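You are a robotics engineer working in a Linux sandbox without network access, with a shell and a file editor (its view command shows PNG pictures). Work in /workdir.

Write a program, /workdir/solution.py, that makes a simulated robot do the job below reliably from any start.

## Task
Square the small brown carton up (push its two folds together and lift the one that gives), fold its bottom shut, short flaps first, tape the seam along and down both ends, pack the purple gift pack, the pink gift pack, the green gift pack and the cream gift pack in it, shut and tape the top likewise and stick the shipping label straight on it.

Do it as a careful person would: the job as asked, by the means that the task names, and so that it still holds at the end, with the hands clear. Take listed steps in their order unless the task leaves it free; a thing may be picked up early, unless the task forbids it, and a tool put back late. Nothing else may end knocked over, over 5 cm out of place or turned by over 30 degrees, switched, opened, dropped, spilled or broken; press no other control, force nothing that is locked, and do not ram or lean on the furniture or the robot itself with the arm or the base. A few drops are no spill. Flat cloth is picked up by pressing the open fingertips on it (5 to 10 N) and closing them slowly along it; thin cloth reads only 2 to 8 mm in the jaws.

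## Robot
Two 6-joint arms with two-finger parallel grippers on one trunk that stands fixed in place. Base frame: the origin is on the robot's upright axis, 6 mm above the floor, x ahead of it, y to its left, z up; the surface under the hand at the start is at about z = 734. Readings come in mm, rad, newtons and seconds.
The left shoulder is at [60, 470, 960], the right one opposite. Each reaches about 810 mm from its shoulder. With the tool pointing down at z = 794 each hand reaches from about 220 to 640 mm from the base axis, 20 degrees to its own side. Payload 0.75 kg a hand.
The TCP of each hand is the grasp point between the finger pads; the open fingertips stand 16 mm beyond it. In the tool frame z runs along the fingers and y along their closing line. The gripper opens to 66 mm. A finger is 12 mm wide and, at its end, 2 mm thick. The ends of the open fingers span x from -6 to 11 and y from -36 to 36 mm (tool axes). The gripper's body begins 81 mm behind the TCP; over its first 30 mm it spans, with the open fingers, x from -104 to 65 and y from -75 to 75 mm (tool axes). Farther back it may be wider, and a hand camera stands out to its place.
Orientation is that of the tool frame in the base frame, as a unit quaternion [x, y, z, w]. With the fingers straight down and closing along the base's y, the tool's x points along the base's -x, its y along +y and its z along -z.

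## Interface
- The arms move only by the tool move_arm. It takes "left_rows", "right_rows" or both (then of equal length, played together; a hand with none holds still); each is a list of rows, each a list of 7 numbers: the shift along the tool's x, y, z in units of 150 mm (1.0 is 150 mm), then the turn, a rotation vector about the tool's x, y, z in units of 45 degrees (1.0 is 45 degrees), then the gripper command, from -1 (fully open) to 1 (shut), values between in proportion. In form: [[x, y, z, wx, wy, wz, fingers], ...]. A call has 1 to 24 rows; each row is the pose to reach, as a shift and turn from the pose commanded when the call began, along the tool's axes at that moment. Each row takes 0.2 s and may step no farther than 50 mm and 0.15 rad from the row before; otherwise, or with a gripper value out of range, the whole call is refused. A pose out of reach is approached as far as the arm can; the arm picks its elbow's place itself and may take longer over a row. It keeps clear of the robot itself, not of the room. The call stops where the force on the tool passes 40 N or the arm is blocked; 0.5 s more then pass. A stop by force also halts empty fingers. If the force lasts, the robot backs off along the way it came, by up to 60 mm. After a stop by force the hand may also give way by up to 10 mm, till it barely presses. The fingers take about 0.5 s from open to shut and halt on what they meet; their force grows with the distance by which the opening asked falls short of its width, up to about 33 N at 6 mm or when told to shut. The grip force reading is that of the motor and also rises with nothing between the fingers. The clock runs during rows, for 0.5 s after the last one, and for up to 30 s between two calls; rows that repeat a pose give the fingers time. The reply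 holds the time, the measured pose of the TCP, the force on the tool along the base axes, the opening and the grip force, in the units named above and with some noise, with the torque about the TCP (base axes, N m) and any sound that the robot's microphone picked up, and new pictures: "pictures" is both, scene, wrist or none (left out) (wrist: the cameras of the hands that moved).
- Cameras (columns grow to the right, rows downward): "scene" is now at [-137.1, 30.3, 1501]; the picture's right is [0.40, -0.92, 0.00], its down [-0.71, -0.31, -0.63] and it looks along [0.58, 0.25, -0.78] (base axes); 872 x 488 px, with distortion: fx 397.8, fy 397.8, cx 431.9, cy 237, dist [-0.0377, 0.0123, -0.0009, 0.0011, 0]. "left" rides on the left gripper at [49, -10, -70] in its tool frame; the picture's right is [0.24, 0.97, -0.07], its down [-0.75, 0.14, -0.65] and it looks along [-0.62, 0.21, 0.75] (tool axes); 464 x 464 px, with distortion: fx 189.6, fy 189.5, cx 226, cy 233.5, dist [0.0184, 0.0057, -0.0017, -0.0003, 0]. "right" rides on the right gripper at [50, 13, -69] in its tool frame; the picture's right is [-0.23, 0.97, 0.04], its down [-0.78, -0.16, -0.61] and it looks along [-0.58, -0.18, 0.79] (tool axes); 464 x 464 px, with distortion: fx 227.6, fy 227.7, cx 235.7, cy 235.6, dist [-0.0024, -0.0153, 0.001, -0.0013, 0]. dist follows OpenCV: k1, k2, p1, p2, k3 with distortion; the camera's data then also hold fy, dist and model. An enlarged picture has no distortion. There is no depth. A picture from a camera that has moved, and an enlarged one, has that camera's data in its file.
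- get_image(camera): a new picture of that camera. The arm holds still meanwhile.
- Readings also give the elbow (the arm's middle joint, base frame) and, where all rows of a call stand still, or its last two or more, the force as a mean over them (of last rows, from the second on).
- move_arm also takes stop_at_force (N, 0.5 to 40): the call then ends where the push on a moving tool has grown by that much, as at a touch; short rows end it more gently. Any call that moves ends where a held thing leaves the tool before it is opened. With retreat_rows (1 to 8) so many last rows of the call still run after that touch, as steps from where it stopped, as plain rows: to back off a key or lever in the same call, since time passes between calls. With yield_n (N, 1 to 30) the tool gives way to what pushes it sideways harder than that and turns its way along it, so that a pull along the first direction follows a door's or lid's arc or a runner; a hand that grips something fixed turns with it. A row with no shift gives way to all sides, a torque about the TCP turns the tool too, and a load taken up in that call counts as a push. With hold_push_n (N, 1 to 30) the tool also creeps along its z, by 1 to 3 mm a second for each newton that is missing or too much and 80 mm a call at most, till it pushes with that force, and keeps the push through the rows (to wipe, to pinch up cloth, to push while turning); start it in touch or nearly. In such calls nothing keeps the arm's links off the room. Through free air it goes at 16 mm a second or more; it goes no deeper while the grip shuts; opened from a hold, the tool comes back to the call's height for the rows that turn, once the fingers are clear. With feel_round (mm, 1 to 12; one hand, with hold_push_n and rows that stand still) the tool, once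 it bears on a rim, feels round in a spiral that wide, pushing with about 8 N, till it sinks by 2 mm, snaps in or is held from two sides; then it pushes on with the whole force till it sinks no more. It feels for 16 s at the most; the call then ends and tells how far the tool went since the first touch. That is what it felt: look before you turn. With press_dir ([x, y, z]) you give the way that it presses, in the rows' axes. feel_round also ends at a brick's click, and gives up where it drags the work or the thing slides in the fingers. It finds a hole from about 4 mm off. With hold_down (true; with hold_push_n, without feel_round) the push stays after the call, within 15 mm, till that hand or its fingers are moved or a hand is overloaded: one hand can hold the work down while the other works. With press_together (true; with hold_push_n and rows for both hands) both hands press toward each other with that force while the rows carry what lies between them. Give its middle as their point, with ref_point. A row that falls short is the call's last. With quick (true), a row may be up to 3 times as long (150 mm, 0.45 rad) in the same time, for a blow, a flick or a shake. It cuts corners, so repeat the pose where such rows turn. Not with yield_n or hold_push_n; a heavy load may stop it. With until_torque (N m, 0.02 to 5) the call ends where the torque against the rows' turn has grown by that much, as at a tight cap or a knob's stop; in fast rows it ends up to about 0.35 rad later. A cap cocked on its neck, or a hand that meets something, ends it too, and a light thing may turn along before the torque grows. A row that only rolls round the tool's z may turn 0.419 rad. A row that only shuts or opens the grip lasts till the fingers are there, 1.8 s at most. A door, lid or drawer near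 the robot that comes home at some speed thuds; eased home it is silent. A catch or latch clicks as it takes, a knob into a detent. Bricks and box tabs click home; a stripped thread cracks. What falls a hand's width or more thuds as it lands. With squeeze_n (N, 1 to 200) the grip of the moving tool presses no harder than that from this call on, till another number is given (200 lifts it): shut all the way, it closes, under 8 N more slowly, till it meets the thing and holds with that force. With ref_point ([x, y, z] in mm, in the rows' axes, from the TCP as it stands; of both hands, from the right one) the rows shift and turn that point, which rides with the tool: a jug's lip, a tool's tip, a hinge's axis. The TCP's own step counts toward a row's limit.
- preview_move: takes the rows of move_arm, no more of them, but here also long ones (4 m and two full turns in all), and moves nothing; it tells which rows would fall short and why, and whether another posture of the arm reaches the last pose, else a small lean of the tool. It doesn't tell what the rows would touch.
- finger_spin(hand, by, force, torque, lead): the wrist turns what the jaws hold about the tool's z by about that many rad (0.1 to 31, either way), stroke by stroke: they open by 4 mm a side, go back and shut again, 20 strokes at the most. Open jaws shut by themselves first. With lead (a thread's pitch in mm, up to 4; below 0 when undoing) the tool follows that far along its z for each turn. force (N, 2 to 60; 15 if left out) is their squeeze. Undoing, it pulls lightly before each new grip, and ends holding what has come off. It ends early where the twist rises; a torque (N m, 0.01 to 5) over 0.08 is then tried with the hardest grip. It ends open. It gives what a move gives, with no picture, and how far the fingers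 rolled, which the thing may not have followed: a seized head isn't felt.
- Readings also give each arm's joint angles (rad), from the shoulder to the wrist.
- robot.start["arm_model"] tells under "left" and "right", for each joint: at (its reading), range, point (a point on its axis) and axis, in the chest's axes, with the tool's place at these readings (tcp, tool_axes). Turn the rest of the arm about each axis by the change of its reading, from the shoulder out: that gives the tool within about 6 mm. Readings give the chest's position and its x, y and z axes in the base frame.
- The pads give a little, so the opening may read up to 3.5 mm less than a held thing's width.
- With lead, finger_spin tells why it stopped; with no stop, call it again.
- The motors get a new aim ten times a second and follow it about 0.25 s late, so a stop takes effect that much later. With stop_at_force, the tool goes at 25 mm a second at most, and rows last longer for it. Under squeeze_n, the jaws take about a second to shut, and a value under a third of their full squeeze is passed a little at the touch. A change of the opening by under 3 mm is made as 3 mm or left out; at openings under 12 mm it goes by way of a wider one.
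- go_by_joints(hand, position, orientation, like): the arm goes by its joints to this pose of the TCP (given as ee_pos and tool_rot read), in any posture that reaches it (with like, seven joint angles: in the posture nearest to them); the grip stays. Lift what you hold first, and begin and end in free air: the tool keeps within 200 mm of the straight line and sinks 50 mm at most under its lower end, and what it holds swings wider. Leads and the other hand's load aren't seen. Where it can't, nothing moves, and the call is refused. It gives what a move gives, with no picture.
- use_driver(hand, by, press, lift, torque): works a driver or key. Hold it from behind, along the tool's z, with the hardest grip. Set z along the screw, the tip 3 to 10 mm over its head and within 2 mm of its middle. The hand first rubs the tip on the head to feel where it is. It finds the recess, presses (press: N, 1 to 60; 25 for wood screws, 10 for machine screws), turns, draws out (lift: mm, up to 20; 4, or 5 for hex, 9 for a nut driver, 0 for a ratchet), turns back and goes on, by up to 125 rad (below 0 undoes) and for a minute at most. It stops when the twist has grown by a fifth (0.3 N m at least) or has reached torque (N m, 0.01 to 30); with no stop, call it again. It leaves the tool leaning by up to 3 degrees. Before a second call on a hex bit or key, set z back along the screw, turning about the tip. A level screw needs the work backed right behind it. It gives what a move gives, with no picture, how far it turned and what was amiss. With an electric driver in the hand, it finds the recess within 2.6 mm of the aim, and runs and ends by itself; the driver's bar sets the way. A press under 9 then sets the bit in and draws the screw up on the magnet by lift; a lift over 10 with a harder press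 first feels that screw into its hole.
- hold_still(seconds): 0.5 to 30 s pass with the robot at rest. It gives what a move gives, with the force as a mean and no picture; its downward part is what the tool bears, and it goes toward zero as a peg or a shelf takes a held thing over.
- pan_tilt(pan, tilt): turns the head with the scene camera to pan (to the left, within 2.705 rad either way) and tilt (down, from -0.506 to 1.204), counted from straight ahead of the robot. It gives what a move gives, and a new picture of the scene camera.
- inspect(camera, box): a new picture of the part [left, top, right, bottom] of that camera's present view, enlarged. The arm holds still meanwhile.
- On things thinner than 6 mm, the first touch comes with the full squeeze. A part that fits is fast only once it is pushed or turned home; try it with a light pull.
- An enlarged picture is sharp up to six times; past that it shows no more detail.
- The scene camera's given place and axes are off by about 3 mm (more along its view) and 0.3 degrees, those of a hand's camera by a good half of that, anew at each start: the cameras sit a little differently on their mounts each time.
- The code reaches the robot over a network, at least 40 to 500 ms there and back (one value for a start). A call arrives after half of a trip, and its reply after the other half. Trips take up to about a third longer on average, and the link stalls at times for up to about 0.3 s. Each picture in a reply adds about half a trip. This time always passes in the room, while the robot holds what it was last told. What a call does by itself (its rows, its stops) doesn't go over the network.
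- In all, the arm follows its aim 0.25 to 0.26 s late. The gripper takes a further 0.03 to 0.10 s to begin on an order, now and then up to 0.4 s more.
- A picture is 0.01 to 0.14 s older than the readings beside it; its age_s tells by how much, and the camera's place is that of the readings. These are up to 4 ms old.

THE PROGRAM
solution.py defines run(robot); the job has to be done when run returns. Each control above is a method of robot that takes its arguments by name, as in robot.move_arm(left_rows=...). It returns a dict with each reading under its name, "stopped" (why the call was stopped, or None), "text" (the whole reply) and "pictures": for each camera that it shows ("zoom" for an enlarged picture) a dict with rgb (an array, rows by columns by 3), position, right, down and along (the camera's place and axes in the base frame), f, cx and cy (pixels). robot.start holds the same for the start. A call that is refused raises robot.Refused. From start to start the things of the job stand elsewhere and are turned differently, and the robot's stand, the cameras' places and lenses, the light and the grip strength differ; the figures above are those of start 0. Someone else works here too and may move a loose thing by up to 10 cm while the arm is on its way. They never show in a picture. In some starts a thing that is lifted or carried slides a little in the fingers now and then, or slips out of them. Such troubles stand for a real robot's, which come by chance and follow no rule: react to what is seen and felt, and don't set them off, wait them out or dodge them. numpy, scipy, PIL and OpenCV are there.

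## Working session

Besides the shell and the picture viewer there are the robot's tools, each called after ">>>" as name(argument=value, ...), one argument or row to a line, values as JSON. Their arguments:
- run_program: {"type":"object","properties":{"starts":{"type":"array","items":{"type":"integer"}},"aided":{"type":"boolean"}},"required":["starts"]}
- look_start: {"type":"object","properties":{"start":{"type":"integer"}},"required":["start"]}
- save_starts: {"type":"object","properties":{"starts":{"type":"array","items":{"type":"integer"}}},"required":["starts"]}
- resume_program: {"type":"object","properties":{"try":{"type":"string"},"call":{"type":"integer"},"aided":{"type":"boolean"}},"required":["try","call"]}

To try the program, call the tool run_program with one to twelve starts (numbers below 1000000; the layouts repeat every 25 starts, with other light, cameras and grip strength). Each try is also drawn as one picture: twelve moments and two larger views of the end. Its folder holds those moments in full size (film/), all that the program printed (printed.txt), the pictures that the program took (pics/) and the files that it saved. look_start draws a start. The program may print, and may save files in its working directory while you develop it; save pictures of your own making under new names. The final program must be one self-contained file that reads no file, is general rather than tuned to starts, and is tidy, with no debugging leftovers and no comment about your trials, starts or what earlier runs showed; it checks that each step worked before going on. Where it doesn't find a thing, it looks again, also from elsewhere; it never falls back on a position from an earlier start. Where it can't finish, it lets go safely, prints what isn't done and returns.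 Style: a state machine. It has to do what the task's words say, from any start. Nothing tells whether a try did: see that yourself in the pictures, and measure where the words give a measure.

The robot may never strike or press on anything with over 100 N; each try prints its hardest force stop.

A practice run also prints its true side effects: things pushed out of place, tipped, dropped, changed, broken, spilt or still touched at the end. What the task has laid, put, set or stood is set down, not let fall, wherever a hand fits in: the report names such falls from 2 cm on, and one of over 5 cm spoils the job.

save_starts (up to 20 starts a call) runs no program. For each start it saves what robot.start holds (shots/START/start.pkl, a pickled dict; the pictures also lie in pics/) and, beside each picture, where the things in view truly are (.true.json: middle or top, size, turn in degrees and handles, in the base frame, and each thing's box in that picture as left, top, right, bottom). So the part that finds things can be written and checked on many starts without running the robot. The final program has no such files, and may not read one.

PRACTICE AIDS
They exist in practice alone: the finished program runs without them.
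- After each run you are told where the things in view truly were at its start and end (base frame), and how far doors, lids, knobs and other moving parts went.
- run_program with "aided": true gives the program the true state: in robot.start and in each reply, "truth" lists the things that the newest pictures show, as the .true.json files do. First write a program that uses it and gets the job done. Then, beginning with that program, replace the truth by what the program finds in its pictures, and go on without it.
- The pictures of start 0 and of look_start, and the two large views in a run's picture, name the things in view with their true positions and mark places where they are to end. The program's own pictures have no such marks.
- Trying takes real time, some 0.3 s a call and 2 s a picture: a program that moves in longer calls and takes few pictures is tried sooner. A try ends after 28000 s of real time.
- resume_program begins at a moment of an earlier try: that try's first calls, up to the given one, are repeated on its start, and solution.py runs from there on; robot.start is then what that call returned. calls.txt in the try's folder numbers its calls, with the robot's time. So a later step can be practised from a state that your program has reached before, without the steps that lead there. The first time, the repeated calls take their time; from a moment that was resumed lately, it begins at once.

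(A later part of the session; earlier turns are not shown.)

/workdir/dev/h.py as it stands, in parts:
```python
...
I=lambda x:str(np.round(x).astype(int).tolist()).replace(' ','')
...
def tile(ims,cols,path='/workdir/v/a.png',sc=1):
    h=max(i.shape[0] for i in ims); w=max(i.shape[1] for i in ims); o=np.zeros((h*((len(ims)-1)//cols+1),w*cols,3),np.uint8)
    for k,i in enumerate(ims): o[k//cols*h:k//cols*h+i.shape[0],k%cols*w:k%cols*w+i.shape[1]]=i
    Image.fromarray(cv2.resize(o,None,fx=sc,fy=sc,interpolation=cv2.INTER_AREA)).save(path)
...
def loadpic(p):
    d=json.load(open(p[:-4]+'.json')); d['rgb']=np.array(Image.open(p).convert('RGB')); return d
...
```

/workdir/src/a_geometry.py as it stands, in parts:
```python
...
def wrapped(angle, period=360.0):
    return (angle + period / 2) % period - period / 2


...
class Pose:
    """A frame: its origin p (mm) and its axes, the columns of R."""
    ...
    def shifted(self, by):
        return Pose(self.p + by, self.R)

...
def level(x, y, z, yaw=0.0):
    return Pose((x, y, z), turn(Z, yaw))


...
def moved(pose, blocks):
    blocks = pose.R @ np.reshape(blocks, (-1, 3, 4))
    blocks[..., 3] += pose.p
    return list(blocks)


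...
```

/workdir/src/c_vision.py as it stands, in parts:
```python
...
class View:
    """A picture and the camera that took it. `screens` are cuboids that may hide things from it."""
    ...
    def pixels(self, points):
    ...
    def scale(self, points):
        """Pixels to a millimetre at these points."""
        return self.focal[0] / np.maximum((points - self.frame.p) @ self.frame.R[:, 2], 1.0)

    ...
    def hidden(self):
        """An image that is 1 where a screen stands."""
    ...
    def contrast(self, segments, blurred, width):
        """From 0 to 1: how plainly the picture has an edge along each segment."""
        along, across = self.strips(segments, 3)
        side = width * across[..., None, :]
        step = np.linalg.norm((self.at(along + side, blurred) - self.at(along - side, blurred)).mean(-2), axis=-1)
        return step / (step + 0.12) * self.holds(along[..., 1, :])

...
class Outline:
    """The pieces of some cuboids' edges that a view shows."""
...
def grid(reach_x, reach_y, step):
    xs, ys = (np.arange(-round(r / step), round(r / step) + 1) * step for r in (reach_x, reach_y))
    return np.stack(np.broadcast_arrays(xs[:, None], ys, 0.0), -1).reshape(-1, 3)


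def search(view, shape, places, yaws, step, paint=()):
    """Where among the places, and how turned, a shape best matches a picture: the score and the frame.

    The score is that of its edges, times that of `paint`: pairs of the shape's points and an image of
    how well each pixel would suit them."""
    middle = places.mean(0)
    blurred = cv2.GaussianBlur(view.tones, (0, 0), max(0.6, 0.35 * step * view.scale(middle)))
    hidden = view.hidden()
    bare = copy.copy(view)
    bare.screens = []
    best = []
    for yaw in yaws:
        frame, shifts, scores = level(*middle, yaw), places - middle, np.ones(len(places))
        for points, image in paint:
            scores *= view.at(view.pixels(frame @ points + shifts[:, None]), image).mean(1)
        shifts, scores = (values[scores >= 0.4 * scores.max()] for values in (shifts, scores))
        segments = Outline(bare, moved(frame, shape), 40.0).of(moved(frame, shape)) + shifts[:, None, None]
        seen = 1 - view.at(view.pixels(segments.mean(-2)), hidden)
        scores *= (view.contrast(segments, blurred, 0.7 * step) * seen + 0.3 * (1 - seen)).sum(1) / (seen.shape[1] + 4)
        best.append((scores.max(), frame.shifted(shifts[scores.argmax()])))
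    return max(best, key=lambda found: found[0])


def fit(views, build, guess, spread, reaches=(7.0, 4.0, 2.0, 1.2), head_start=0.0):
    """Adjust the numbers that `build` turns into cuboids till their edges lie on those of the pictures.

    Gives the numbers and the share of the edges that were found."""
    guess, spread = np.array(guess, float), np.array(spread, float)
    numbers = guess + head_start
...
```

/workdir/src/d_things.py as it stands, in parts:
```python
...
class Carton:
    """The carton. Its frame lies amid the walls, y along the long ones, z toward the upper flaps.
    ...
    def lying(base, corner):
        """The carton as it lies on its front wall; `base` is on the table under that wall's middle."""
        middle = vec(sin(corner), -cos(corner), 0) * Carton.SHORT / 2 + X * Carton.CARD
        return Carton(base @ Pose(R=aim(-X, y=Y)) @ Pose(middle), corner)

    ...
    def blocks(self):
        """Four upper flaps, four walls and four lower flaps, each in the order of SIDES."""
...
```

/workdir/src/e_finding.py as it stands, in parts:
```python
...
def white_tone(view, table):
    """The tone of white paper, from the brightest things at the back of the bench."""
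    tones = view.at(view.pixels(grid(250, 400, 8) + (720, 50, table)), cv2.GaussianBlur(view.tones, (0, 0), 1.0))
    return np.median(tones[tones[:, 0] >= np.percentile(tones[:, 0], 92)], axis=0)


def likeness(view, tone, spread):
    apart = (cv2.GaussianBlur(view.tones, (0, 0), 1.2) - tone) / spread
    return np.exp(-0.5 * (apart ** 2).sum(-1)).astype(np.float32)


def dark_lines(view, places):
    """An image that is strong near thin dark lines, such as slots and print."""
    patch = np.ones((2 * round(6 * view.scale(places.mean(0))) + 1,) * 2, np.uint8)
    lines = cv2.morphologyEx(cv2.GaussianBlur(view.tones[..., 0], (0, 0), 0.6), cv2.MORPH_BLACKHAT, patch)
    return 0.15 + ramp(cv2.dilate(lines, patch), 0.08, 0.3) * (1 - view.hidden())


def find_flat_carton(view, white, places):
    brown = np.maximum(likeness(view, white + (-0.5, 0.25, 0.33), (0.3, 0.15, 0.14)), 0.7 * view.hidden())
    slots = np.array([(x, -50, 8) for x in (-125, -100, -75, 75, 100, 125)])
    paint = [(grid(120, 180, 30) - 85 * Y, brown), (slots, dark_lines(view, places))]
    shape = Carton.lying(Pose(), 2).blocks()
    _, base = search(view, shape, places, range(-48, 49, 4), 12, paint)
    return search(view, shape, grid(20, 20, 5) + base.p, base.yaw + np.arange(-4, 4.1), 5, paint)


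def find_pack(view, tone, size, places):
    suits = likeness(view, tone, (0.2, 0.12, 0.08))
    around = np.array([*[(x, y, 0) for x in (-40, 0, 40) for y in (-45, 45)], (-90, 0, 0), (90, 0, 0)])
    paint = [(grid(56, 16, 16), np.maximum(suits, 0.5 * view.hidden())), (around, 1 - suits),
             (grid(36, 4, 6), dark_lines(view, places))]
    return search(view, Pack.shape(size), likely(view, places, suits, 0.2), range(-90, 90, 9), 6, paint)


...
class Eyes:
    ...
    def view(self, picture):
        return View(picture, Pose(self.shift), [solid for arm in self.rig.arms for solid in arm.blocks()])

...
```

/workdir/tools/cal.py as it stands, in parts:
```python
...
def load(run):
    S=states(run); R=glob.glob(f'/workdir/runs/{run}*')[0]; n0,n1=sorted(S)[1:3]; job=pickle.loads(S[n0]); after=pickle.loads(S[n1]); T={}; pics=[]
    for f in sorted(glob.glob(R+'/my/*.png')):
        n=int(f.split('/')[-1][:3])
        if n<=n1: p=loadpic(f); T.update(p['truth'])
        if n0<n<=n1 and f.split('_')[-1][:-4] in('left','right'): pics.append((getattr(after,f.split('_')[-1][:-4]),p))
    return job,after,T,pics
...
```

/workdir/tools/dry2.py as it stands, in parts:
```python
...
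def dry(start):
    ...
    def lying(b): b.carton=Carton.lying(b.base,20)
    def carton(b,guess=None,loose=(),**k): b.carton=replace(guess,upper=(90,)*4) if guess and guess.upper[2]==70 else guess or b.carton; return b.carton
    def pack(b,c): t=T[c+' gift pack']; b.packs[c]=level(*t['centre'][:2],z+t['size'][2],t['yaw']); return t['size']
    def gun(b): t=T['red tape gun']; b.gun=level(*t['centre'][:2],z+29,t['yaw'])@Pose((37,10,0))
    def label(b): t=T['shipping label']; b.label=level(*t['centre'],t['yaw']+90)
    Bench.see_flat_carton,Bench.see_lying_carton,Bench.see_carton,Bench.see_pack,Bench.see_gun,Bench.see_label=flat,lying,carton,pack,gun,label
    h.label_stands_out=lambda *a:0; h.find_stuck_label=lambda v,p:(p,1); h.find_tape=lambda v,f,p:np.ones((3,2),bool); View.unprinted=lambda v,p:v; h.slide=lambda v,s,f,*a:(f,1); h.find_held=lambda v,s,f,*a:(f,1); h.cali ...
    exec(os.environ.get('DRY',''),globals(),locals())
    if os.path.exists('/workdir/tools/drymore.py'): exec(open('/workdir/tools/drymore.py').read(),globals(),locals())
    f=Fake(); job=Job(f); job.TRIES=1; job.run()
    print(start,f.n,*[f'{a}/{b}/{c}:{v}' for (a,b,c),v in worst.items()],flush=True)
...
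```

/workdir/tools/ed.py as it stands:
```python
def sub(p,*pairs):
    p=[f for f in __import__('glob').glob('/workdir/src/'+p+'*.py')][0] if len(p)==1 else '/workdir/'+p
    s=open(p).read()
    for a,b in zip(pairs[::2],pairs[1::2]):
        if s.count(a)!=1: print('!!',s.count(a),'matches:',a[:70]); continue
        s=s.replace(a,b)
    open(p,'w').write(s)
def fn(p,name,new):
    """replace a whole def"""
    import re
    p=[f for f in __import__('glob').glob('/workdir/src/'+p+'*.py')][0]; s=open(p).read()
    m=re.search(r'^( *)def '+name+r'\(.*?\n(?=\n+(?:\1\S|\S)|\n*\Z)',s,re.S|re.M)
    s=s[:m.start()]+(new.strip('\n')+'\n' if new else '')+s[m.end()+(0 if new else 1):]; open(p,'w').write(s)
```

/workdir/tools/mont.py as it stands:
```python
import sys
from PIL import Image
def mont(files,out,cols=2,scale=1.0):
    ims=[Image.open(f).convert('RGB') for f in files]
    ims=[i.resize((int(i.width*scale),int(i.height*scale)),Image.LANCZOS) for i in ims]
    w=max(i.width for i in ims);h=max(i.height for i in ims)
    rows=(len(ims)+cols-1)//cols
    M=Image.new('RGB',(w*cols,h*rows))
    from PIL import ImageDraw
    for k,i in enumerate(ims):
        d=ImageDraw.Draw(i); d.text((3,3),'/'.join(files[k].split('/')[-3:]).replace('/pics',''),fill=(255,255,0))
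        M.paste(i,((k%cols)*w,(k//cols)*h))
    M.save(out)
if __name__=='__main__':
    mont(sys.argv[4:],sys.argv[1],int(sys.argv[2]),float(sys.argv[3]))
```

```bash
cd /workdir && cat tools/v.sh tools/f.sh; ls runs/098_start9/my | head -30; cat runs/098_start9/out.txt | head -30; R=runs/098_start9 tools/v.sh 2 1 003 005
```

```text
#!/bin/bash
# v.sh cols scale [glob...]  montage of the newest run's own pictures
cd /workdir; R=${R:-$(ls -d runs/*_start* | tail -1)}; c=$1; sc=$2; shift; shift
if [ $# = 0 ]; then f=$(ls $R/my/*.png); else f=""; for a in "$@"; do f="$f $(ls $R/my/$a*.png)"; done; fi
rm -f v/a.png; python3 tools/mont.py v/a.png $c $sc $f
#!/bin/bash
# f.sh from to : calls of the newest run
cd /workdir; R=${R:-$(ls -d runs/*_start* | tail -1)}
awk -v a=$1 -v b=$2 '/^#/{n=substr($1,2)+0} n>=a&&n<=b' $R/full.txt | grep -v -E 'inspect|get_image' | sed "${Q:-s/ q\[[^]]*\]//g}" | sed 's/ move_arm//;s/ t=[0-9.]*//;s/ w6[0-9.]*//g;s/(the readings.*//' | cut -c1-150
005_scene.json
005_scene.png
006_scene.json
006_scene.png
007_zoom.json
007_zoom.png
008_scene.json
008_scene.png
009_zoom.json
009_zoom.png
010_scene.json
010_scene.png
011_scene.json
011_scene.png
012_zoom.json
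012_zoom.png
013_scene.json
013_scene.png
018_scene.json
018_scene.png
019_scene.json
019_scene.png
020_zoom.json
020_zoom.png
021_scene.json
021_scene.png
022_zoom.json
022_zoom.png
023_scene.json
023_scene.png
survey: the flat carton is not to be seen
@0 survey F9 3s #6f0.35 #8f0.34 #11f0.36
survey: the shipping label is not to be seen
@15 survey F6 5s #19f0.37 #21f0.37 #24p0.23 #26p0.42 #28p0.41 #30p0.45 #32g0.75 #33S0.54[29,-15,-32] #34l0.57 #35S0.43[44,-11,-32] #36l0.56 #37S0.48[34,-10,-32] #39l0.54 #40S0.42[46,-5,-32]
survey: the shipping label is not to be seen
@43 survey F6 4s #47f0.36 #49p0.29 #51p0.45 #53p0.45 #55p0.50 #57g0.75 #58S0.47[29,-18,-35] #59l0.58 #60S0.32 #61l0.60 #62S0.43[46,-8,-35] #64l0.54 #65S0.43[46,-5,-35]
survey: the shipping label is not to be seen
@68 survey F6 3s #72f0.35 #74p0.28 #76p0.48 #78p0.45 #80p0.48 #82g0.75 #83S0.49[29,-18,-35] #84l0.58 #85S0.42[47,-7,-35] #86l0.60 #87S0.43[46,-8,-35] #89l0.55 #90S0.42[46,-5,-35]
survey: the shipping label is not to be seen
@93 survey F7 4s #97f0.35 #99p0.28 #101p0.48 #103p0.45 #105p0.48 #107g0.75 #108S0.49[29,-18,-35] #109l0.57 #110S0.42[47,-7,-35] #111l0.60 #112S0.32 #114l0.55 #115S0.32[48,-7,-35]
@118 END ['square the carton up']ls: cannot access 'runs/098_start9/my/003*.png': No such file or directory
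```

```bash
cd /workdir && R=runs/098_start9 tools/v.sh 2 1 006 007; cat dev/h.py | head -80; python3 -c "
import json
j=json.load(open('runs/098_start9/my/006_scene.json'))
for n,t in j['truth'].items(): print(n,{k:v for k,v in t.items() if k in('centre','size','turn_deg','turn','top')})
" | head -40
```

```text
"""development harness: loads src/*.py into one namespace and adds logging and resuming"""
import sys,os,glob,pickle,json
from PIL import Image
for _f in sorted(glob.glob('/workdir/src/*.py')): exec(compile(open(_f).read(),_f,'exec'))
from scipy.optimize import least_squares
from lib import proj,ray,hit,load
np.set_printoptions(precision=1,suppress=True,linewidth=200)
I=lambda x:str(np.round(x).astype(int).tolist()).replace(' ','')
class Dev(Rig):
    def __init__(s,robot,resume=None):
        sys.stdout=open('out.txt','w',buffering=1); os.makedirs('my',exist_ok=True); s.full=open('full.txt','w',buffering=1)
        s.n=0; s.T={}; s.new=[]; s.m={}; s.log={}; s.robot=robot
        if resume:
            s.log=pickle.load(open(glob.glob(f'/workdir/runs/{resume[0]}*/log.pkl')[0],'rb')); s.n=resume[1]
            s.log={k:v for k,v in s.log.items() if k<=s.n}; s.__dict__.update(pickle.loads(s.log[s.n]))
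        else: Rig.__init__(s,robot)
        for t in robot.start.get('truth') or []: s.T[t['name']]=t
    def save(s):
        d={k:v for k,v in s.__dict__.items() if k not in('robot','log','full','n')}
        d['scene']={k:(v if k!='rgb' else np.broadcast_to(np.uint8(0),v.shape)[:,:,:0]) for k,v in s.scene.items()}
        s.log[s.n]=pickle.dumps(d)
    def end(s): s.save(); pickle.dump(s.log,open('log.pkl','wb'))
    def line(s,a):
        return f"{a.side[0]} p{I(a.pose.p)} e{I(a.reading.p-a.command.p)} F{I(a.force)} w{a.width} q{I(np.degrees(a.joints))}"
    def call(s,name,**k):
        s.save(); r=Rig.call(s,name,**k); s.n+=1; s.heard=getattr(s,'heard',[])+[w for l in re.findall('heard: (.*)',r['text']) for w in l.split(', ')]
        for n,c in r.get('pictures',{}).items():
            Image.fromarray(c['rgb']).save(f'my/{s.n:03d}_{n}.png',compress_level=1)
            json.dump({**{a:(b.tolist() if hasattr(b,'tolist') else b) for a,b in c.items() if a!='rgb'},'arms':{a.side:dict(p=a.reading.p.tolist(),R=a.reading.R.tolist(),q=a.joints.tolist(),w=a.width) for a in s.arms.values()},'truth':{t['name']:t for t in r.get('truth') or []}},open(f'my/{s.n:03d}_{n}.json','w'))
        if r.get('pictures'): s.new=r.get('truth') or []
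        for t in s.new: s.T[t['name']]=t
        print(f"#{s.n} t={r.get('time_s')} {name}",*[s.line(a) for a in s.arms.values() if a.side+'_rows' in k or k.get('hand')==a.side],file=s.full)
        if name not in('inspect','get_image'):
            ex=[l[:200] for l in r['text'].split('\n') if not l.startswith(('time_s','left_','right_','chest','head pan','left joints allow','right joints allow','stops so far'))]
            if ex:
                print('   !!',ex,file=s.full)
                if not('stop_at_force' in k and len(ex)==1): print(f'#{s.n}   !!',ex)
        return r
    def show(s,tag='',*arms): print(f'#{s.n} {tag}',' | '.join(s.line(a) for a in arms or s.arms.values()))
    def snap(s,P,half=200,key='carton'):
        c=s.scene; u=proj(c,P); h=half*c['f']/np.linalg.norm(np.asarray(P)-c['position']); H,W=c['rgb'].shape[:2]
        z=s.call('inspect',camera='scene',box=[max(0,int(u[0]-h)),max(0,int(u[1]-h)),min(W-1,int(u[0]+h)),min(H-1,int(u[1]+h))])['pictures']['zoom']
        s.truth(key); return z
    def pic(s,camera): return s.call('get_image',camera=camera)['pictures'][camera]
    def truth(s,key='carton'):
        o=[]
        for t in s.new:
            if any(k in t['name'] for k in key.split('|')) and 'leaflet' not in t['name']:
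                n=t['name'].replace('small brown carton','').strip()
                if 'now' in t: o.append(f"{''.join(w[0] for w in n.split())}={t['now']:.0f}")
                elif n!='inside': o.insert(0,f"[{n} {I(t.get('centre',t.get('top')))} yaw {t.get('yaw')} tilt {t.get('tilt')}]")
        if o: print(f'#{s.n} TRUTH',' '.join(sorted(o)))
def dev(f,resume=None):
    def run(robot):
        s=Dev(robot,resume)
        try: f(s)
        except Exception:
            import traceback; print(traceback.format_exc()[-1500:])
        s.end()
    return run
def corners(s):
    """upright, bottom up: folds A,B,C,D at wall mid height, from the truth"""
    t=s.T['small brown carton']; c=vec(*t['centre']); u=-turn(Z,t['yaw'])@X; n=np.cross(u,Z)
    th=[t['now'] if 'back' not in t['name'] else 180-t['now'] for t in s.new if t['name'].endswith('wall')][0]
    e=170*(-u*cos(th)+n*sin(th)); A=c+120*u; B=c-120*u
    return A,B,B+e,A+e,th
def draw(view,blocks,rgb,col=(0,255,0),sc=1):
    im=rgb if rgb.shape[1]!=view.size[0] else cv2.resize(rgb,None,fx=sc,fy=sc)
    o=Outline(view,blocks,12.)
    for a,b in (view.pixels(o.of(blocks))+.5)*sc-.5:
        b=(a+b)/2; cv2.line(im,tuple(int(v*16) for v in a),tuple(int(v*16) for v in b),col,1,cv2.LINE_AA,4)
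    return im
def tile(ims,cols,path='/workdir/v/a.png',sc=1):
    h=max(i.shape[0] for i in ims); w=max(i.shape[1] for i in ims); o=np.zeros((h*((len(ims)-1)//cols+1),w*cols,3),np.uint8)
    for k,i in enumerate(ims): o[k//cols*h:k//cols*h+i.shape[0],k%cols*w:k%cols*w+i.shape[1]]=i
    Image.fromarray(cv2.resize(o,None,fx=sc,fy=sc,interpolation=cv2.INTER_AREA)).save(path)
def truegun(t,near=None):
    c=vec(*t['centre']); h=vec(*t['handles'][0]); best=None
    for R0 in ([near.R] if near else [turn(Z,t['yaw'])@turn(Y,a)@turn(X,t['tilt']) for a in(0,30,60)]):
        def res(v):
small brown carton {'centre': [338.0, 129.0, 751.0], 'size': [240.0, 101.0, 4.0]}
purple gift pack {'centre': [581.0, 419.0, 769.0], 'size': [144.0, 50.0, 38.0]}
small brown carton inside {'top': [294.0, 130.0, 838.0], 'size': [228.0, 158.0]}
pink gift pack {'centre': [378.0, 424.0, 769.0], 'size': [144.0, 50.0, 38.0]}
green gift pack {'centre': [467.0, 422.0, 769.0], 'size': [144.0, 50.0, 38.0]}
cream gift pack {'centre': [271.0, 407.0, 769.0], 'size': [144.0, 50.0, 38.0]}
shipping label {'centre': [648.0, -127.0, 825.0], 'size': [76.0, 114.0, 0.0]}
red tape gun {'centre': [435.0, -341.0, 779.0], 'size': [307.0, 125.0, 58.0]}
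white liner pad {'centre': [528.0, -600.0, 763.0], 'size': [86.0, 86.0, 28.0]}
small brown carton left bottom flap {'centre': [249.0, 166.0, 758.0]}
```

View /workdir/v/a.png

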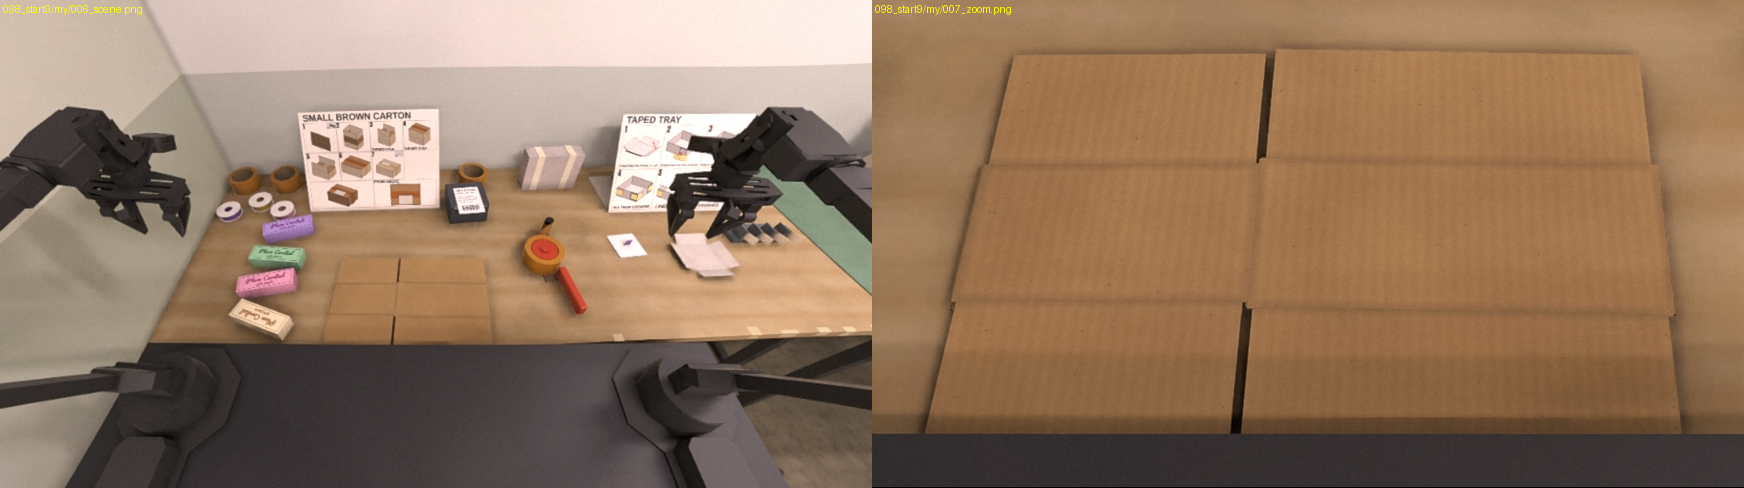

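```bash
cd /workdir && sed -n 80,140p dev/h.py; cat tools/ed.py; cat tools/cal.py; for s in 0 1 2 3 4 5 6 7 8 9; do ls -d runs/*_start$s | while read r; do [ -f $r/my/006_scene.json ] && [ -f $r/job.pkl ] && echo -n "$r "; done; echo; done
```

```text
        def res(v):
            R=from_rotvec(v)@R0; return np.r_[R@vec(-94,-18,-1)+c-h,wrapped(heading(R[:,0])-t['yaw'])*np.hypot(*R[:2,0])*2,(math.degrees(math.acos(np.clip(R[2,2],-1,1)))-t['tilt'])*2]
        r=least_squares(res,np.full(3,1e-3))
        if best is None or r.cost<best[0]: best=r.cost,Pose(c,from_rotvec(r.x)@R0)
    return best[1]
def loadpic(p):
    d=json.load(open(p[:-4]+'.json')); d['rgb']=np.array(Image.open(p).convert('RGB')); return d
def pview(p,arm=None):
    c=loadpic(p); v=View(c)
    if arm is not None:
        A=c['arms'][arm.side]; v.frame=arm.forward(np.array(A['q']))@Pose(A['p'],A['R']).inverse()@v.frame
    return v,c['rgb']
def rect(v,rgb,F,a,b,sc=2):
    u,w=np.meshgrid(np.arange(*a,1/sc),np.arange(*b,1/sc)); return v.at(v.pixels(F@np.stack([u,w,0*u],-1)),rgb).copy()

def truecarton(T,guess=None):
    """standing carton from a truth dict"""
    t=T['small brown carton']; now={n.replace('small brown carton ',''):x['now'] for n,x in T.items() if 'now' in x and 'brown carton ' in n}
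    up=t['centre'][2]<835; y=turn(Z,t['yaw'])@X*(1 if up else -1); V=np.cross(y,Z)
    th=([v if 'back' not in n else 180-v for n,v in now.items() if n.endswith('wall')]+[88])[0]; th=180-th if up else th
    sides=('right','left','front','back') if up else Carton.SIDES
    return Carton(Pose(vec(*t['centre'])+85*(V*sin(th)-y*cos(th))+1.75*V,aim(Z,y=y)),th,tuple(now.get(f"{k} {'top' if up else 'bottom'} flap",g) for k,g in zip(sides,guess.upper if guess else (90,)*4)),90*up)
def cstr(c,ref=None):
    if ref is None: return f'{I(c.frame.p)} yaw{c.frame.yaw:.1f} th{c.corner:.1f} {I(c.upper)}'
    return f'{I(c.frame.p-ref.frame.p)} yaw{wrapped(c.frame.yaw-ref.frame.yaw):.1f} th{c.corner-ref.corner:.1f} {I(vec(*c.upper)-ref.upper)}'
def sub(p,*pairs):
    p=[f for f in __import__('glob').glob('/workdir/src/'+p+'*.py')][0] if len(p)==1 else '/workdir/'+p
    s=open(p).read()
    for a,b in zip(pairs[::2],pairs[1::2]):
        if s.count(a)!=1: print('!!',s.count(a),'matches:',a[:70]); continue
        s=s.replace(a,b)
    open(p,'w').write(s)
def fn(p,name,new):
    """replace a whole def"""
    import re
    p=[f for f in __import__('glob').glob('/workdir/src/'+p+'*.py')][0]; s=open(p).read()
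    m=re.search(r'^( *)def '+name+r'\(.*?\n(?=\n+(?:\1\S|\S)|\n*\Z)',s,re.S|re.M)
    s=s[:m.start()]+(new.strip('\n')+'\n' if new else '')+s[m.end()+(0 if new else 1):]; open(p,'w').write(s)
"""offline calibration on saved runs"""
import sys; sys.path.insert(0,'/workdir/dev')
from d import *
def load(run):
    S=states(run); R=glob.glob(f'/workdir/runs/{run}*')[0]; n0,n1=sorted(S)[1:3]; job=pickle.loads(S[n0]); after=pickle.loads(S[n1]); T={}; pics=[]
    for f in sorted(glob.glob(R+'/my/*.png')):
        n=int(f.split('/')[-1][:3])
        if n<=n1: p=loadpic(f); T.update(p['truth'])
        if n0<n<=n1 and f.split('_')[-1][:-4] in('left','right'): pics.append((getattr(after,f.split('_')[-1][:-4]),p))
    return job,after,T,pics
def shots(pics,extra=()):
    out=[]
    for arm,p in pics:
        q=np.array(p['arms'][arm.side]['q']); arm.zero=np.zeros(6); arm.motors=q; arm.width=66
        out.append((arm,q,View(p,Pose(arm.forward(q).R@arm.camera_offset),[*arm.finger_blocks(),*extra])))
    return out
def things(b): return [*b.carton.blocks(),*b.pack_blocks(),*moved(b.gun,Gun.SHAPE),*moved(b.label,[*Label.EDGE,Label.FEEDER])]
def errs(b,T):
    return {'carton':b.base.p+2*Z-T['small brown carton']['centre'],**{c:f.p-b.pack_size[2]/2*Z-T[c+' gift pack']['centre'] for c,f in b.packs.items()},'gun':b.gun@(-37,-10,0)-T['red tape gun']['centre'],'label':b.label.p-T['shipping label']['centre']}
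if __name__=='__main__':
  for run in sys.argv[1:]:
    job,after,T,pics=load(run); b=job.bench; print(run,*[k[:2]+I(v) for k,v in errs(b,T).items()],'off',I(after.left.camera_offset),I(after.right.camera_offset))
    for extra in((),):
        s=shots(pics,extra); z,shift,share=calibrate(s,things(b)); print('   ',f'{share:.2f}',I(shift),*[np.degrees(v) for v in z.values()])
  tile([draw(v,moved(Pose(shift),things(b)),p['rgb']) for (_,_,v),(_,p) in zip(s,pics)],4)
runs/092_start0 runs/095_start0 
runs/085_start1 runs/086_start1 runs/092_start1 runs/095_start1 
runs/095_start2 
runs/096_start3 runs/098_start3 
runs/086_start4 runs/092_start4 runs/098_start4 
runs/096_start5 
runs/096_start6 runs/098_start6 
runs/096_start7 runs/098_start7 
runs/096_start8 
runs/098_start9 
```

```bash
cd /workdir && cat > tools/sur.py <<'EOF'
import sys; sys.path.insert(0,'/workdir/dev')
from d import *
P=box((-100,186),(-800,800),(780,833))
for run in sys.argv[1:]:
    R=glob.glob(f'/workdir/runs/{run}*')[0]; fs=sorted(glob.glob(R+'/my/*.png')); k=[i for i,f in enumerate(fs) if 'zoom' in f][0]
    w,z=loadpic(fs[k-1]),loadpic(fs[k]); T=w['truth']['small brown carton']; o=f"{run} {I(T['centre'])} {T['yaw']}"
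    for scr in ([],[P]):
        v=View(w,screens=scr); white=white_tone(v,738)
        sc,base=find_flat_carton(v,white,grid(180,240,10)+(420,90,738))
        n,share=fit([View(z,screens=scr)],lambda n:Carton.lying(level(*n),2).blocks(),(*base.p,base.yaw),(15,15,10,5),(10,7,4,2,1.2))
        o+=f" | {sc:.2f} {share:.2f} {I(n[:3]+2*Z-T['centre'])} {wrapped(n[3]-T['yaw']-90):.1f}"
    print(o)
EOF
python3 tools/sur.py 095_start0 095_start1 095_start2 098_start3 098_start4 096_start5 098_start6 098_start7 096_start8 098_start9
```

```text
095_start0 [398,157,735] -92.0 | 0.51 0.62 [3,-1,-3] -0.4 | 0.51 0.62 [3,-1,-3] -0.4
095_start1 [378,60,737] -99.0 | 0.51 0.60 [3,0,1] 0.6 | 0.45 0.64 [3,0,1] 0.6
095_start2 [434,166,733] -103.0 | 0.54 0.71 [9,-6,-1] 0.5 | 0.54 0.71 [9,-6,-1] 0.5
098_start3 [440,53,743] -102.0 | 0.56 0.60 [7,3,1] 0.1 | 0.56 0.60 [7,3,1] 0.1
098_start4 [349,58,746] -74.0 | 0.37 0.62 [-2,-1,1] 0.1 | 0.35 0.65 [-2,-1,1] 0.1
096_start5 [456,94,746] -96.0 | 0.48 0.66 [2,1,4] -0.3 | 0.48 0.66 [2,1,4] -0.3
098_start6 [354,74,749] -92.0 | 0.50 0.62 [-7,5,2] -0.3 | 0.33 0.64 [-8,5,3] -0.3
098_start7 [364,170,742] -86.0 | 0.53 0.59 [4,-4,0] -0.1 | 0.45 0.58 [4,-4,0] -0.1
096_start8 [396,60,732] -76.0 | 0.57 0.70 [-2,-3,2] -0.2 | 0.56 0.70 [-2,-3,2] -0.2
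098_start9 [338,129,751] -91.0 | 0.37 0.30 [21,-1,-23] 1.3 | 0.25 0.57 [1,-1,3] -0.3
```

```bash
cd /workdir && cat > tools/sur2.py <<'EOF'
import sys; sys.path.insert(0,'/workdir/dev')
from d import *
P=box((-100,186),(-800,800),(780,833))
def ffc(view, white, places, hs, hb):
    brown = np.maximum(likeness(view, white + (-0.5, 0.25, 0.33), (0.3, 0.15, 0.14)), hb * view.hidden())
    slots = np.array([(x, -50, 8) for x in (-125, -100, -75, 75, 100, 125)])
    paint = [(grid(120, 180, 30) - 85 * Y, brown), (slots, np.maximum(dark_lines(view, places),hs*view.hidden()))]
    shape = Carton.lying(Pose(), 2).blocks()
    return search(view, shape, places, range(-48, 49, 4), 12, paint)
for run in sys.argv[1:]:
    R=glob.glob(f'/workdir/runs/{run}*')[0]; fs=sorted(glob.glob(R+'/my/*.png')); k=[i for i,f in enumerate(fs) if 'zoom' in f][0]
    w,z=loadpic(fs[k-1]),loadpic(fs[k]); T=w['truth']['small brown carton']; o=f"{run} {I(T['centre'])} {T['yaw']}"
    v=View(w,screens=[P]); white=white_tone(v,738); pl=grid(180,240,10)+(420,90,738); near=np.linalg.norm((pl-T['centre'])[:,:2],axis=1)<32
    for hs,hb in((0,.7),(.4,.7),(.6,.7)):
        a=ffc(v,white,pl[near],hs,hb); b=ffc(v,white,pl[~near],hs,hb)
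        o+=f" | {a[0]:.2f} {b[0]:.2f} {I(b[1].p-T['centre'])}"
    print(o)
EOF
python3 tools/sur2.py 095_start0 095_start1 095_start2 098_start3 098_start4 096_start5 098_start6 098_start7 096_start8 098_start9
```

```text
095_start0 [398,157,735] -92.0 | 0.48 0.20 [-108,173,3] | 0.48 0.21 [-108,173,3] | 0.48 0.22 [-108,173,3]
095_start1 [378,60,737] -99.0 | 0.42 0.23 [32,0,1] | 0.42 0.23 [32,0,1] | 0.42 0.23 [32,0,1]
095_start2 [434,166,733] -103.0 | 0.50 0.23 [36,-6,5] | 0.50 0.23 [36,-6,5] | 0.50 0.23 [-174,34,5]
098_start3 [440,53,743] -102.0 | 0.51 0.26 [40,-3,-5] | 0.51 0.26 [40,-3,-5] | 0.51 0.26 [40,-3,-5]
098_start4 [349,58,746] -74.0 | 0.35 0.21 [31,12,-8] | 0.35 0.21 [31,12,-8] | 0.35 0.21 [31,12,-8]
096_start5 [456,94,746] -96.0 | 0.45 0.24 [34,6,-8] | 0.45 0.24 [34,6,-8] | 0.45 0.24 [34,6,-8]
098_start6 [354,74,749] -92.0 | 0.28 0.24 [176,6,-11] | 0.29 0.24 [176,6,-11] | 0.30 0.24 [176,6,-11]
098_start7 [364,170,742] -86.0 | 0.41 0.24 [36,0,-4] | 0.41 0.24 [36,0,-4] | 0.41 0.24 [36,0,-4]
096_start8 [396,60,732] -76.0 | 0.52 0.25 [-26,-20,6] | 0.52 0.25 [-26,-20,6] | 0.52 0.25 [-26,-20,6]
098_start9 [338,129,751] -91.0 | 0.23 0.25 [32,1,-13] | 0.24 0.25 [32,1,-13] | 0.24 0.25 [32,1,-13]
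```

```bash
cd /workdir && cat > /tmp/e.py <<'EOF'
import sys; sys.path.insert(0,'/workdir/tools')
from ed import *
fn('c','search','''
def search(view, shape, places, yaws, step, paint=()):
    """Where among the places, and how turned, a shape best matches a picture: the score and the frame.

    The score is that of its edges, times that of `paint`: pairs of the shape's points and an image of
    how well each pixel would suit them. What is hidden counts little."""
    middle = places.mean(0)
    blurred = cv2.GaussianBlur(view.tones, (0, 0), max(0.6, 0.35 * step * view.scale(middle)))
    shown = 1 - view.hidden()
    bare = copy.copy(view)
    bare.screens = []

    def mean(values, points):
        seen = view.at(view.pixels(points), shown)
        return (values * seen).mean(1) / (0.2 + 0.8 * seen.mean(1))

    best = []
    for yaw in yaws:
        frame, shifts, scores = level(*middle, yaw), places - middle, np.ones(len(places))
        for points, image in paint:
            spots = frame @ points + shifts[:, None]
            scores *= mean(view.at(view.pixels(spots), image), spots)
        shifts, scores = (values[scores >= 0.4 * scores.max()] for values in (shifts, scores))
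        segments = Outline(bare, moved(frame, shape), 40.0).of(moved(frame, shape)) + shifts[:, None, None]
        scores *= mean(view.contrast(segments, blurred, 0.7 * step), segments.mean(-2)) / (1 + 4 / segments.shape[1])
        best.append((scores.max(), frame.shifted(shifts[scores.argmax()])))
    return max(best, key=lambda found: found[0])
''')
sub('e',"0.08, 0.3) * (1 - view.hidden())","0.08, 0.3)",
"np.maximum(likeness(view, white + (-0.5, 0.25, 0.33), (0.3, 0.15, 0.14)), 0.7 * view.hidden())","likeness(view, white + (-0.5, 0.25, 0.33), (0.3, 0.15, 0.14))",
"""np.maximum(suits, 0.5 * view.hidden())), (around, 1 - suits),
             (grid""","suits), (around, 1 - suits), (grid")
EOF
cp -r src old/src_098 2>/dev/null; python3 /tmp/e.py; sed -i 's/for hs,hb in.*/for hs,hb in((0,0),):/' tools/sur2.py; python3 tools/sur2.py 095_start0 095_start1 095_start2 098_start3 098_start4 096_start5 098_start6 098_start7 096_start8 098_start9
```

```text
095_start0 [398,157,735] -92.0 | 0.48 0.21 [-108,173,3]
095_start1 [378,60,737] -99.0 | 0.43 0.23 [32,0,1]
095_start2 [434,166,733] -103.0 | 0.50 0.23 [36,-6,5]
098_start3 [440,53,743] -102.0 | 0.51 0.26 [40,-3,-5]
098_start4 [349,58,746] -74.0 | 0.35 0.21 [31,12,-8]
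096_start5 [456,94,746] -96.0 | 0.45 0.24 [34,6,-8]
098_start6 [354,74,749] -92.0 | 0.30 0.24 [176,6,-11]
098_start7 [364,170,742] -86.0 | 0.41 0.24 [36,0,-4]
096_start8 [396,60,732] -76.0 | 0.52 0.24 [-26,-20,6]
098_start9 [338,129,751] -91.0 | 0.23 0.24 [32,1,-13]
```

```bash
cd /workdir && grep -n -A3 -B3 "not to be seen" runs/098_start4/out.txt | cut -c1-250 | head -14; ls runs/098_start4/my | tail -30 | tr '\n' ' '
```

```text
21-@257 spread_flaps F10 1s #258C0.73[-1,0,-1,2] #270C0.73[0,1,-29,-28]
22-@270 pack_gift F11 1s #271C0.73 #272p0.32 #276S0.80[-3,1,1] #281C0.71 #283H0.80[0,0,-3][1,0,0][0,1,2] #287S0.81[0,3,1]
23-@289 pack_gift F12 1s #290C0.71 #291p0.17 #295S0.80[-2,0,1] #300C0.73 #302H0.80[2,0,-2][1,0,0][1,1,1] #307S0.81[1,4,5]
24:pack_gift: the green gift pack is not to be seen
25-@309 pack_gift F6 1s #310C0.65 #311p0.00 #313p0.00 #316p0.00
26:pack_gift: the green gift pack is not to be seen
27-@320 pack_gift F4 1s #321C0.69 #322p0.00 #324p0.00 #327p0.00
28:pack_gift: the green gift pack is not to be seen
29-@331 pack_gift F4 1s #332C0.68 #333p0.00 #335p0.00 #338p0.00
30:pack_gift: the green gift pack is not to be seen
31-@342 pack_gift F5 1s #343C0.68 #344p0.00 #346p0.00 #349p0.00
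32:pack_gift: the green gift pack is not to be seen
33-@353 pack_gift F4 1s #354C0.69 #355p0.00 #357p0.00 #360p0.00
34-@364 END ['pack the green gift pack']
346_scene.json 346_scene.png 347_zoom.json 347_zoom.png 348_scene.json 348_scene.png 349_scene.json 349_scene.png 350_zoom.json 350_zoom.png 351_scene.json 351_scene.png 354_zoom.json 354_zoom.png 355_scene.json 355_scene.png 356_zoom.json 356_zoom.png 357_scene.json 357_scene.png 358_zoom.json 358_zoom.png 359_scene.json 359_scene.png 360_scene.json 360_scene.png 361_zoom.json 361_zoom.png 362_scene.json 362_scene.png 
```

```bash
cd /workdir && cat > /tmp/a.py <<'EOF'
import sys; sys.path.insert(0,'/workdir/dev')
from d import *
P=box((-100,186),(-800,800),(780,833))
w=loadpic('runs/098_start9/my/006_scene.png'); v=View(w,screens=[P]); pl=grid(180,240,10)+(420,90,738)
a=w['rgb'].copy(); a[...,2]=np.where(v.hidden()>0,200,a[...,2])
white=white_tone(v,738); br=likeness(v, white + (-0.5, 0.25, 0.33), (0.3, 0.15, 0.14)); dl=dark_lines(v,pl)
g=lambda x:np.repeat(np.clip(x*220,0,255).astype(np.uint8)[...,None],3,2)
tile([a,g(br),g(dl),loadpic('runs/098_start4/my/311_scene.png')['rgb']],2)
EOF
python3 /tmp/a.py
```

```text
(no output)
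```

View /workdir/v/a.png

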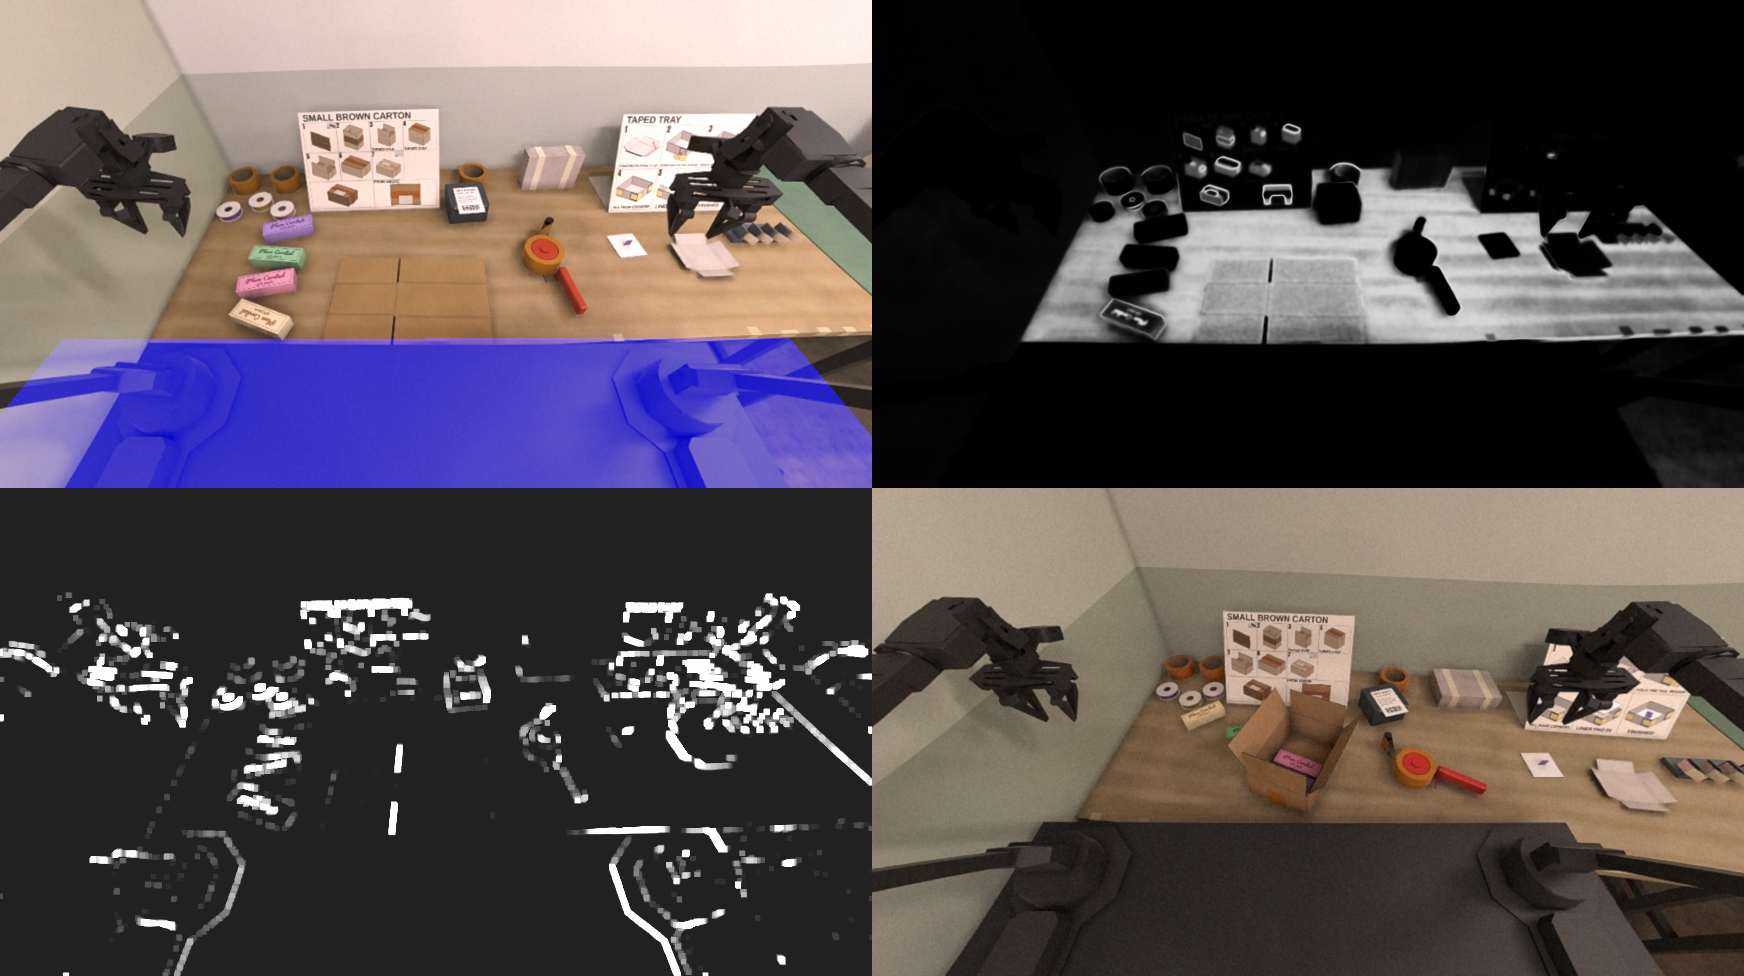

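```bash
cd /workdir && cat > /tmp/e.py <<'EOF'
import sys; sys.path.insert(0,'/workdir/tools')
from ed import *
sub('c',"""    blurred = cv2.GaussianBlur(view.tones, (0, 0), max(0.6, 0.35 * step * view.scale(middle)))
    shown = 1 - view.hidden()
""","""    blurred = cv2.GaussianBlur(view.tones, (0, 0), max(0.6, 0.35 * step * view.scale(middle)))
    shown = 1 - cv2.dilate(view.hidden(), None, iterations=round(step * view.scale(middle)))
""")
EOF
python3 /tmp/e.py; python3 tools/sur2.py 095_start0 095_start1 095_start2 098_start3 098_start4 096_start5 098_start6 098_start7 096_start8 098_start9; cut -c1-260 runs/098_start6/out.txt | sed -n 7,26p; R=runs/098_start6 Q='s/x/x/' tools/f.sh 155 168
```

```text
095_start0 [398,157,735] -92.0 | 0.48 0.21 [-108,173,3]
095_start1 [378,60,737] -99.0 | 0.38 0.22 [32,0,1]
095_start2 [434,166,733] -103.0 | 0.50 0.23 [36,-6,5]
098_start3 [440,53,743] -102.0 | 0.51 0.26 [40,-3,-5]
098_start4 [349,58,746] -74.0 | 0.34 0.20 [31,12,-8]
096_start5 [456,94,746] -96.0 | 0.45 0.24 [34,6,-8]
098_start6 [354,74,749] -92.0 | 0.28 0.24 [176,6,-11]
098_start7 [364,170,742] -86.0 | 0.34 0.24 [36,0,-4]
096_start8 [396,60,732] -76.0 | 0.51 0.24 [-26,-20,6]
098_start9 [338,129,751] -91.0 | 0.22 0.21 [32,1,-13]
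@117 check_standing F3 4s #119C0.71th15 ERR [6,-2,-1] yaw-0.2 th0.2 [0,0,0,0]
@119 square_carton F14 2s #124C0.81th15 ERR [6,-3,-1] yaw-0.2 th0.1 [0,0,0,0]
@129 fold_bottom_short_flaps F21 0s
check_bottom_short_flaps: the short flaps do not stay down
@134 check_bottom_short_flaps F14 0s #137C0.66[89,72,-4,-5] ERR [7,-1,-1] yaw0.1 th0.1 [-9,-1,0,0]
@137 fold_bottom_short_flaps F14 0s
@147 check_bottom_short_flaps F6 0s #150C0.77[94,92,-6,-5] ERR [7,-1,-1] yaw-0.2 th-0.0 [1,0,0,0]
@150 turn_carton F11 1s #151C0.77 ERR [7,-1,-1] yaw-0.2 th-0.0 [1,0,0,0] #159C0.71 ERR [6,-1,-1] yaw0.3 th-0.0 [0,13,-1,1]
   #165 L363 !! stopped in row 13 (left hand): the arm was blocked (hand on something outside)
fold_bottom_long_flaps: stopped in row 13 (left hand): the arm was blocked (hand on something outside)
@159 fold_bottom_long_flaps F10 1s #160C0.69[92,87,-7,-3] ERR [6,-1,-1] yaw0.3 th0.0 [0,11,-1,0]
   #178 L363 !! stopped in row 14 (left hand): the arm was blocked (hand on something outside)
fold_bottom_long_flaps: stopped in row 14 (left hand): the arm was blocked (hand on something outside)
@171 fold_bottom_long_flaps F12 1s #172C0.74[88,85,1,2] ERR [7,-1,-1] yaw-0.0 th-0.1 [0,0,-1,1]
   #191 L363 !! stopped in row 14 (left hand): the arm was blocked (hand on something outside)
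fold_bottom_long_flaps: stopped in row 14 (left hand): the arm was blocked (hand on something outside)
@184 fold_bottom_long_flaps F12 1s #185C0.78[88,76,2,2] ERR [7,-1,-1] yaw0.4 th0.1 [0,0,0,1]
fold_bottom_long_flaps: the left hand does not reach there
@198 fold_bottom_long_flaps F6 0s #199C0.73[89,77,3,2] ERR [8,-1,-2] yaw-0.1 th0.3 [0,0,0,1]
fold_bottom_long_flaps: the left hand does not reach there
#155 L340 l p[474,60,1006] F[1,-1,2] w2.4 q[37,32,60,23,68,-53]
#156 L343 l p[400,68,1006] F[-2,4,0] w2.4 q[55,16,85,-19,54,38]
#157 L344 l p[399,68,1006] F[-1,1,2] w39.6 q[56,16,85,-19,54,39]
#158 L345 l p[400,217,1083] F[5,-4,2] w39.6 q[40,-7,99,-9,58,18]
#161 L355 l p[399,219,1082] F[2,-2,-1] q[40,-7,99,-9,58,18] r p[282,-469,1082] F[-1,0,-2] q[0,-26,111,1,94,0]
#162 L360 l p[471,131,974] F[-8,2,0] q[19,42,71,73,90,-24]
#163 L360 r p[321,-176,977] F[2,-2,2] q[26,-1,143,114,55,-52]
#164 L361 l p[450,84,960] F[1,0,2] q[24,42,73,76,84,-26] r p[341,-132,960] F[-4,-5,2] q[32,8,135,121,52,-55]
#165 L363 l p[492,107,964] F[9,1,4] q[27,37,63,42,75,0] r p[358,-94,961] F[2,0,2] q[40,9,110,51,37,25]
   !! ['stopped in row 13 (left hand): the arm was blocked (hand on something outside); the commanded pose is now the measured one']
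#166 L51 r p[358,-94,961] F[1,0,2] q[40,9,110,52,37,24]
#167 L53 r p[353,-131,1031] F[0,2,-5] q[36,-2,110,45,46,32]
#168 L54 r p[276,-471,1082] F[4,0,3] q[-2,-28,113,2,94,-1]
```

```bash
cd /workdir && ls runs/098_start6/film; grep -E "^ *(160|164|165|166|177|178|190|191)\b" runs/098_start6/calls.txt | cut -c1-120; python3 - <<'EOF'
import json
for n in ('160_zoom','172_zoom','185_zoom','199_zoom'):
    T=json.load(open(f'/workdir/runs/098_start6/my/{n}.json'))['truth']
    print(n,[(k[:14],t.get('centre'),t.get('yaw')) for k,t in T.items() if k in('small brown carton','cream gift pack')])
EOF
R=runs/098_start6 tools/v.sh 3 0.8 160 172 199; R=runs/098_start3 Q='s/x/x/' tools/f.sh 130 175 | grep -E "L36[0-4]"
```

```text
00_0s.png
01_11s.png
02_37s.png
03_71s.png
04_81s.png
05_95s.png
06_115s.png
07_171s.png
08_247s.png
09_296s.png
10_347s.png
11_387s.png
160 289.4 s inspect
164 302.2 s move_arm
165 305.3 s move_arm
166 306.5 s move_arm
177 330.7 s move_arm
178 333.9 s move_arm
190 360.3 s move_arm
191 363.6 s move_arm
160_zoom [('small brown ca', [345.0, -98.0, 884.0], -26.0), ('cream gift pac', [561.0, 96.0, 766.0], -92.0)]
172_zoom [('small brown ca', [351.0, -74.0, 884.0], -32.0), ('cream gift pac', [561.0, 96.0, 766.0], -92.0)]
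185_zoom [('small brown ca', [359.0, -40.0, 884.0], -39.0), ('cream gift pac', [571.0, 112.0, 766.0], -88.0)]
199_zoom [('small brown ca', [370.0, -11.0, 884.0], -43.0), ('cream gift pac', [583.0, 130.0, 766.0], -82.0)]
#154 L360 l p[472,131,970] F[-9,2,1] q[18,43,71,73,91,-25]
#155 L360 r p[321,-175,972] F[2,-1,2] q[26,0,143,115,56,-54]
#156 L361 l p[451,85,956] F[1,-1,2] q[24,43,72,76,85,-26] r p[341,-132,955] F[-4,-3,2] q[32,8,136,122,52,-56]
#157 L363 l p[431,36,942] F[3,-3,8] q[41,39,58,27,75,10] r p[366,-83,939] F[-1,0,8] q[44,16,98,29,46,49]
#158 L364 r p[367,-82,939] F[1,0,10] q[44,16,98,29,46,49]
#159 L364 r p[367,-81,937] F[3,0,11] q[44,16,98,29,46,49]
#160 L364 r p[367,-81,935] F[2,0,10] q[44,16,98,29,45,49]
#161 L364 r p[367,-81,933] F[2,0,11] q[43,17,98,30,45,49]
#162 L364 r p[367,-81,931] F[2,1,10] q[44,17,98,30,45,49]
```

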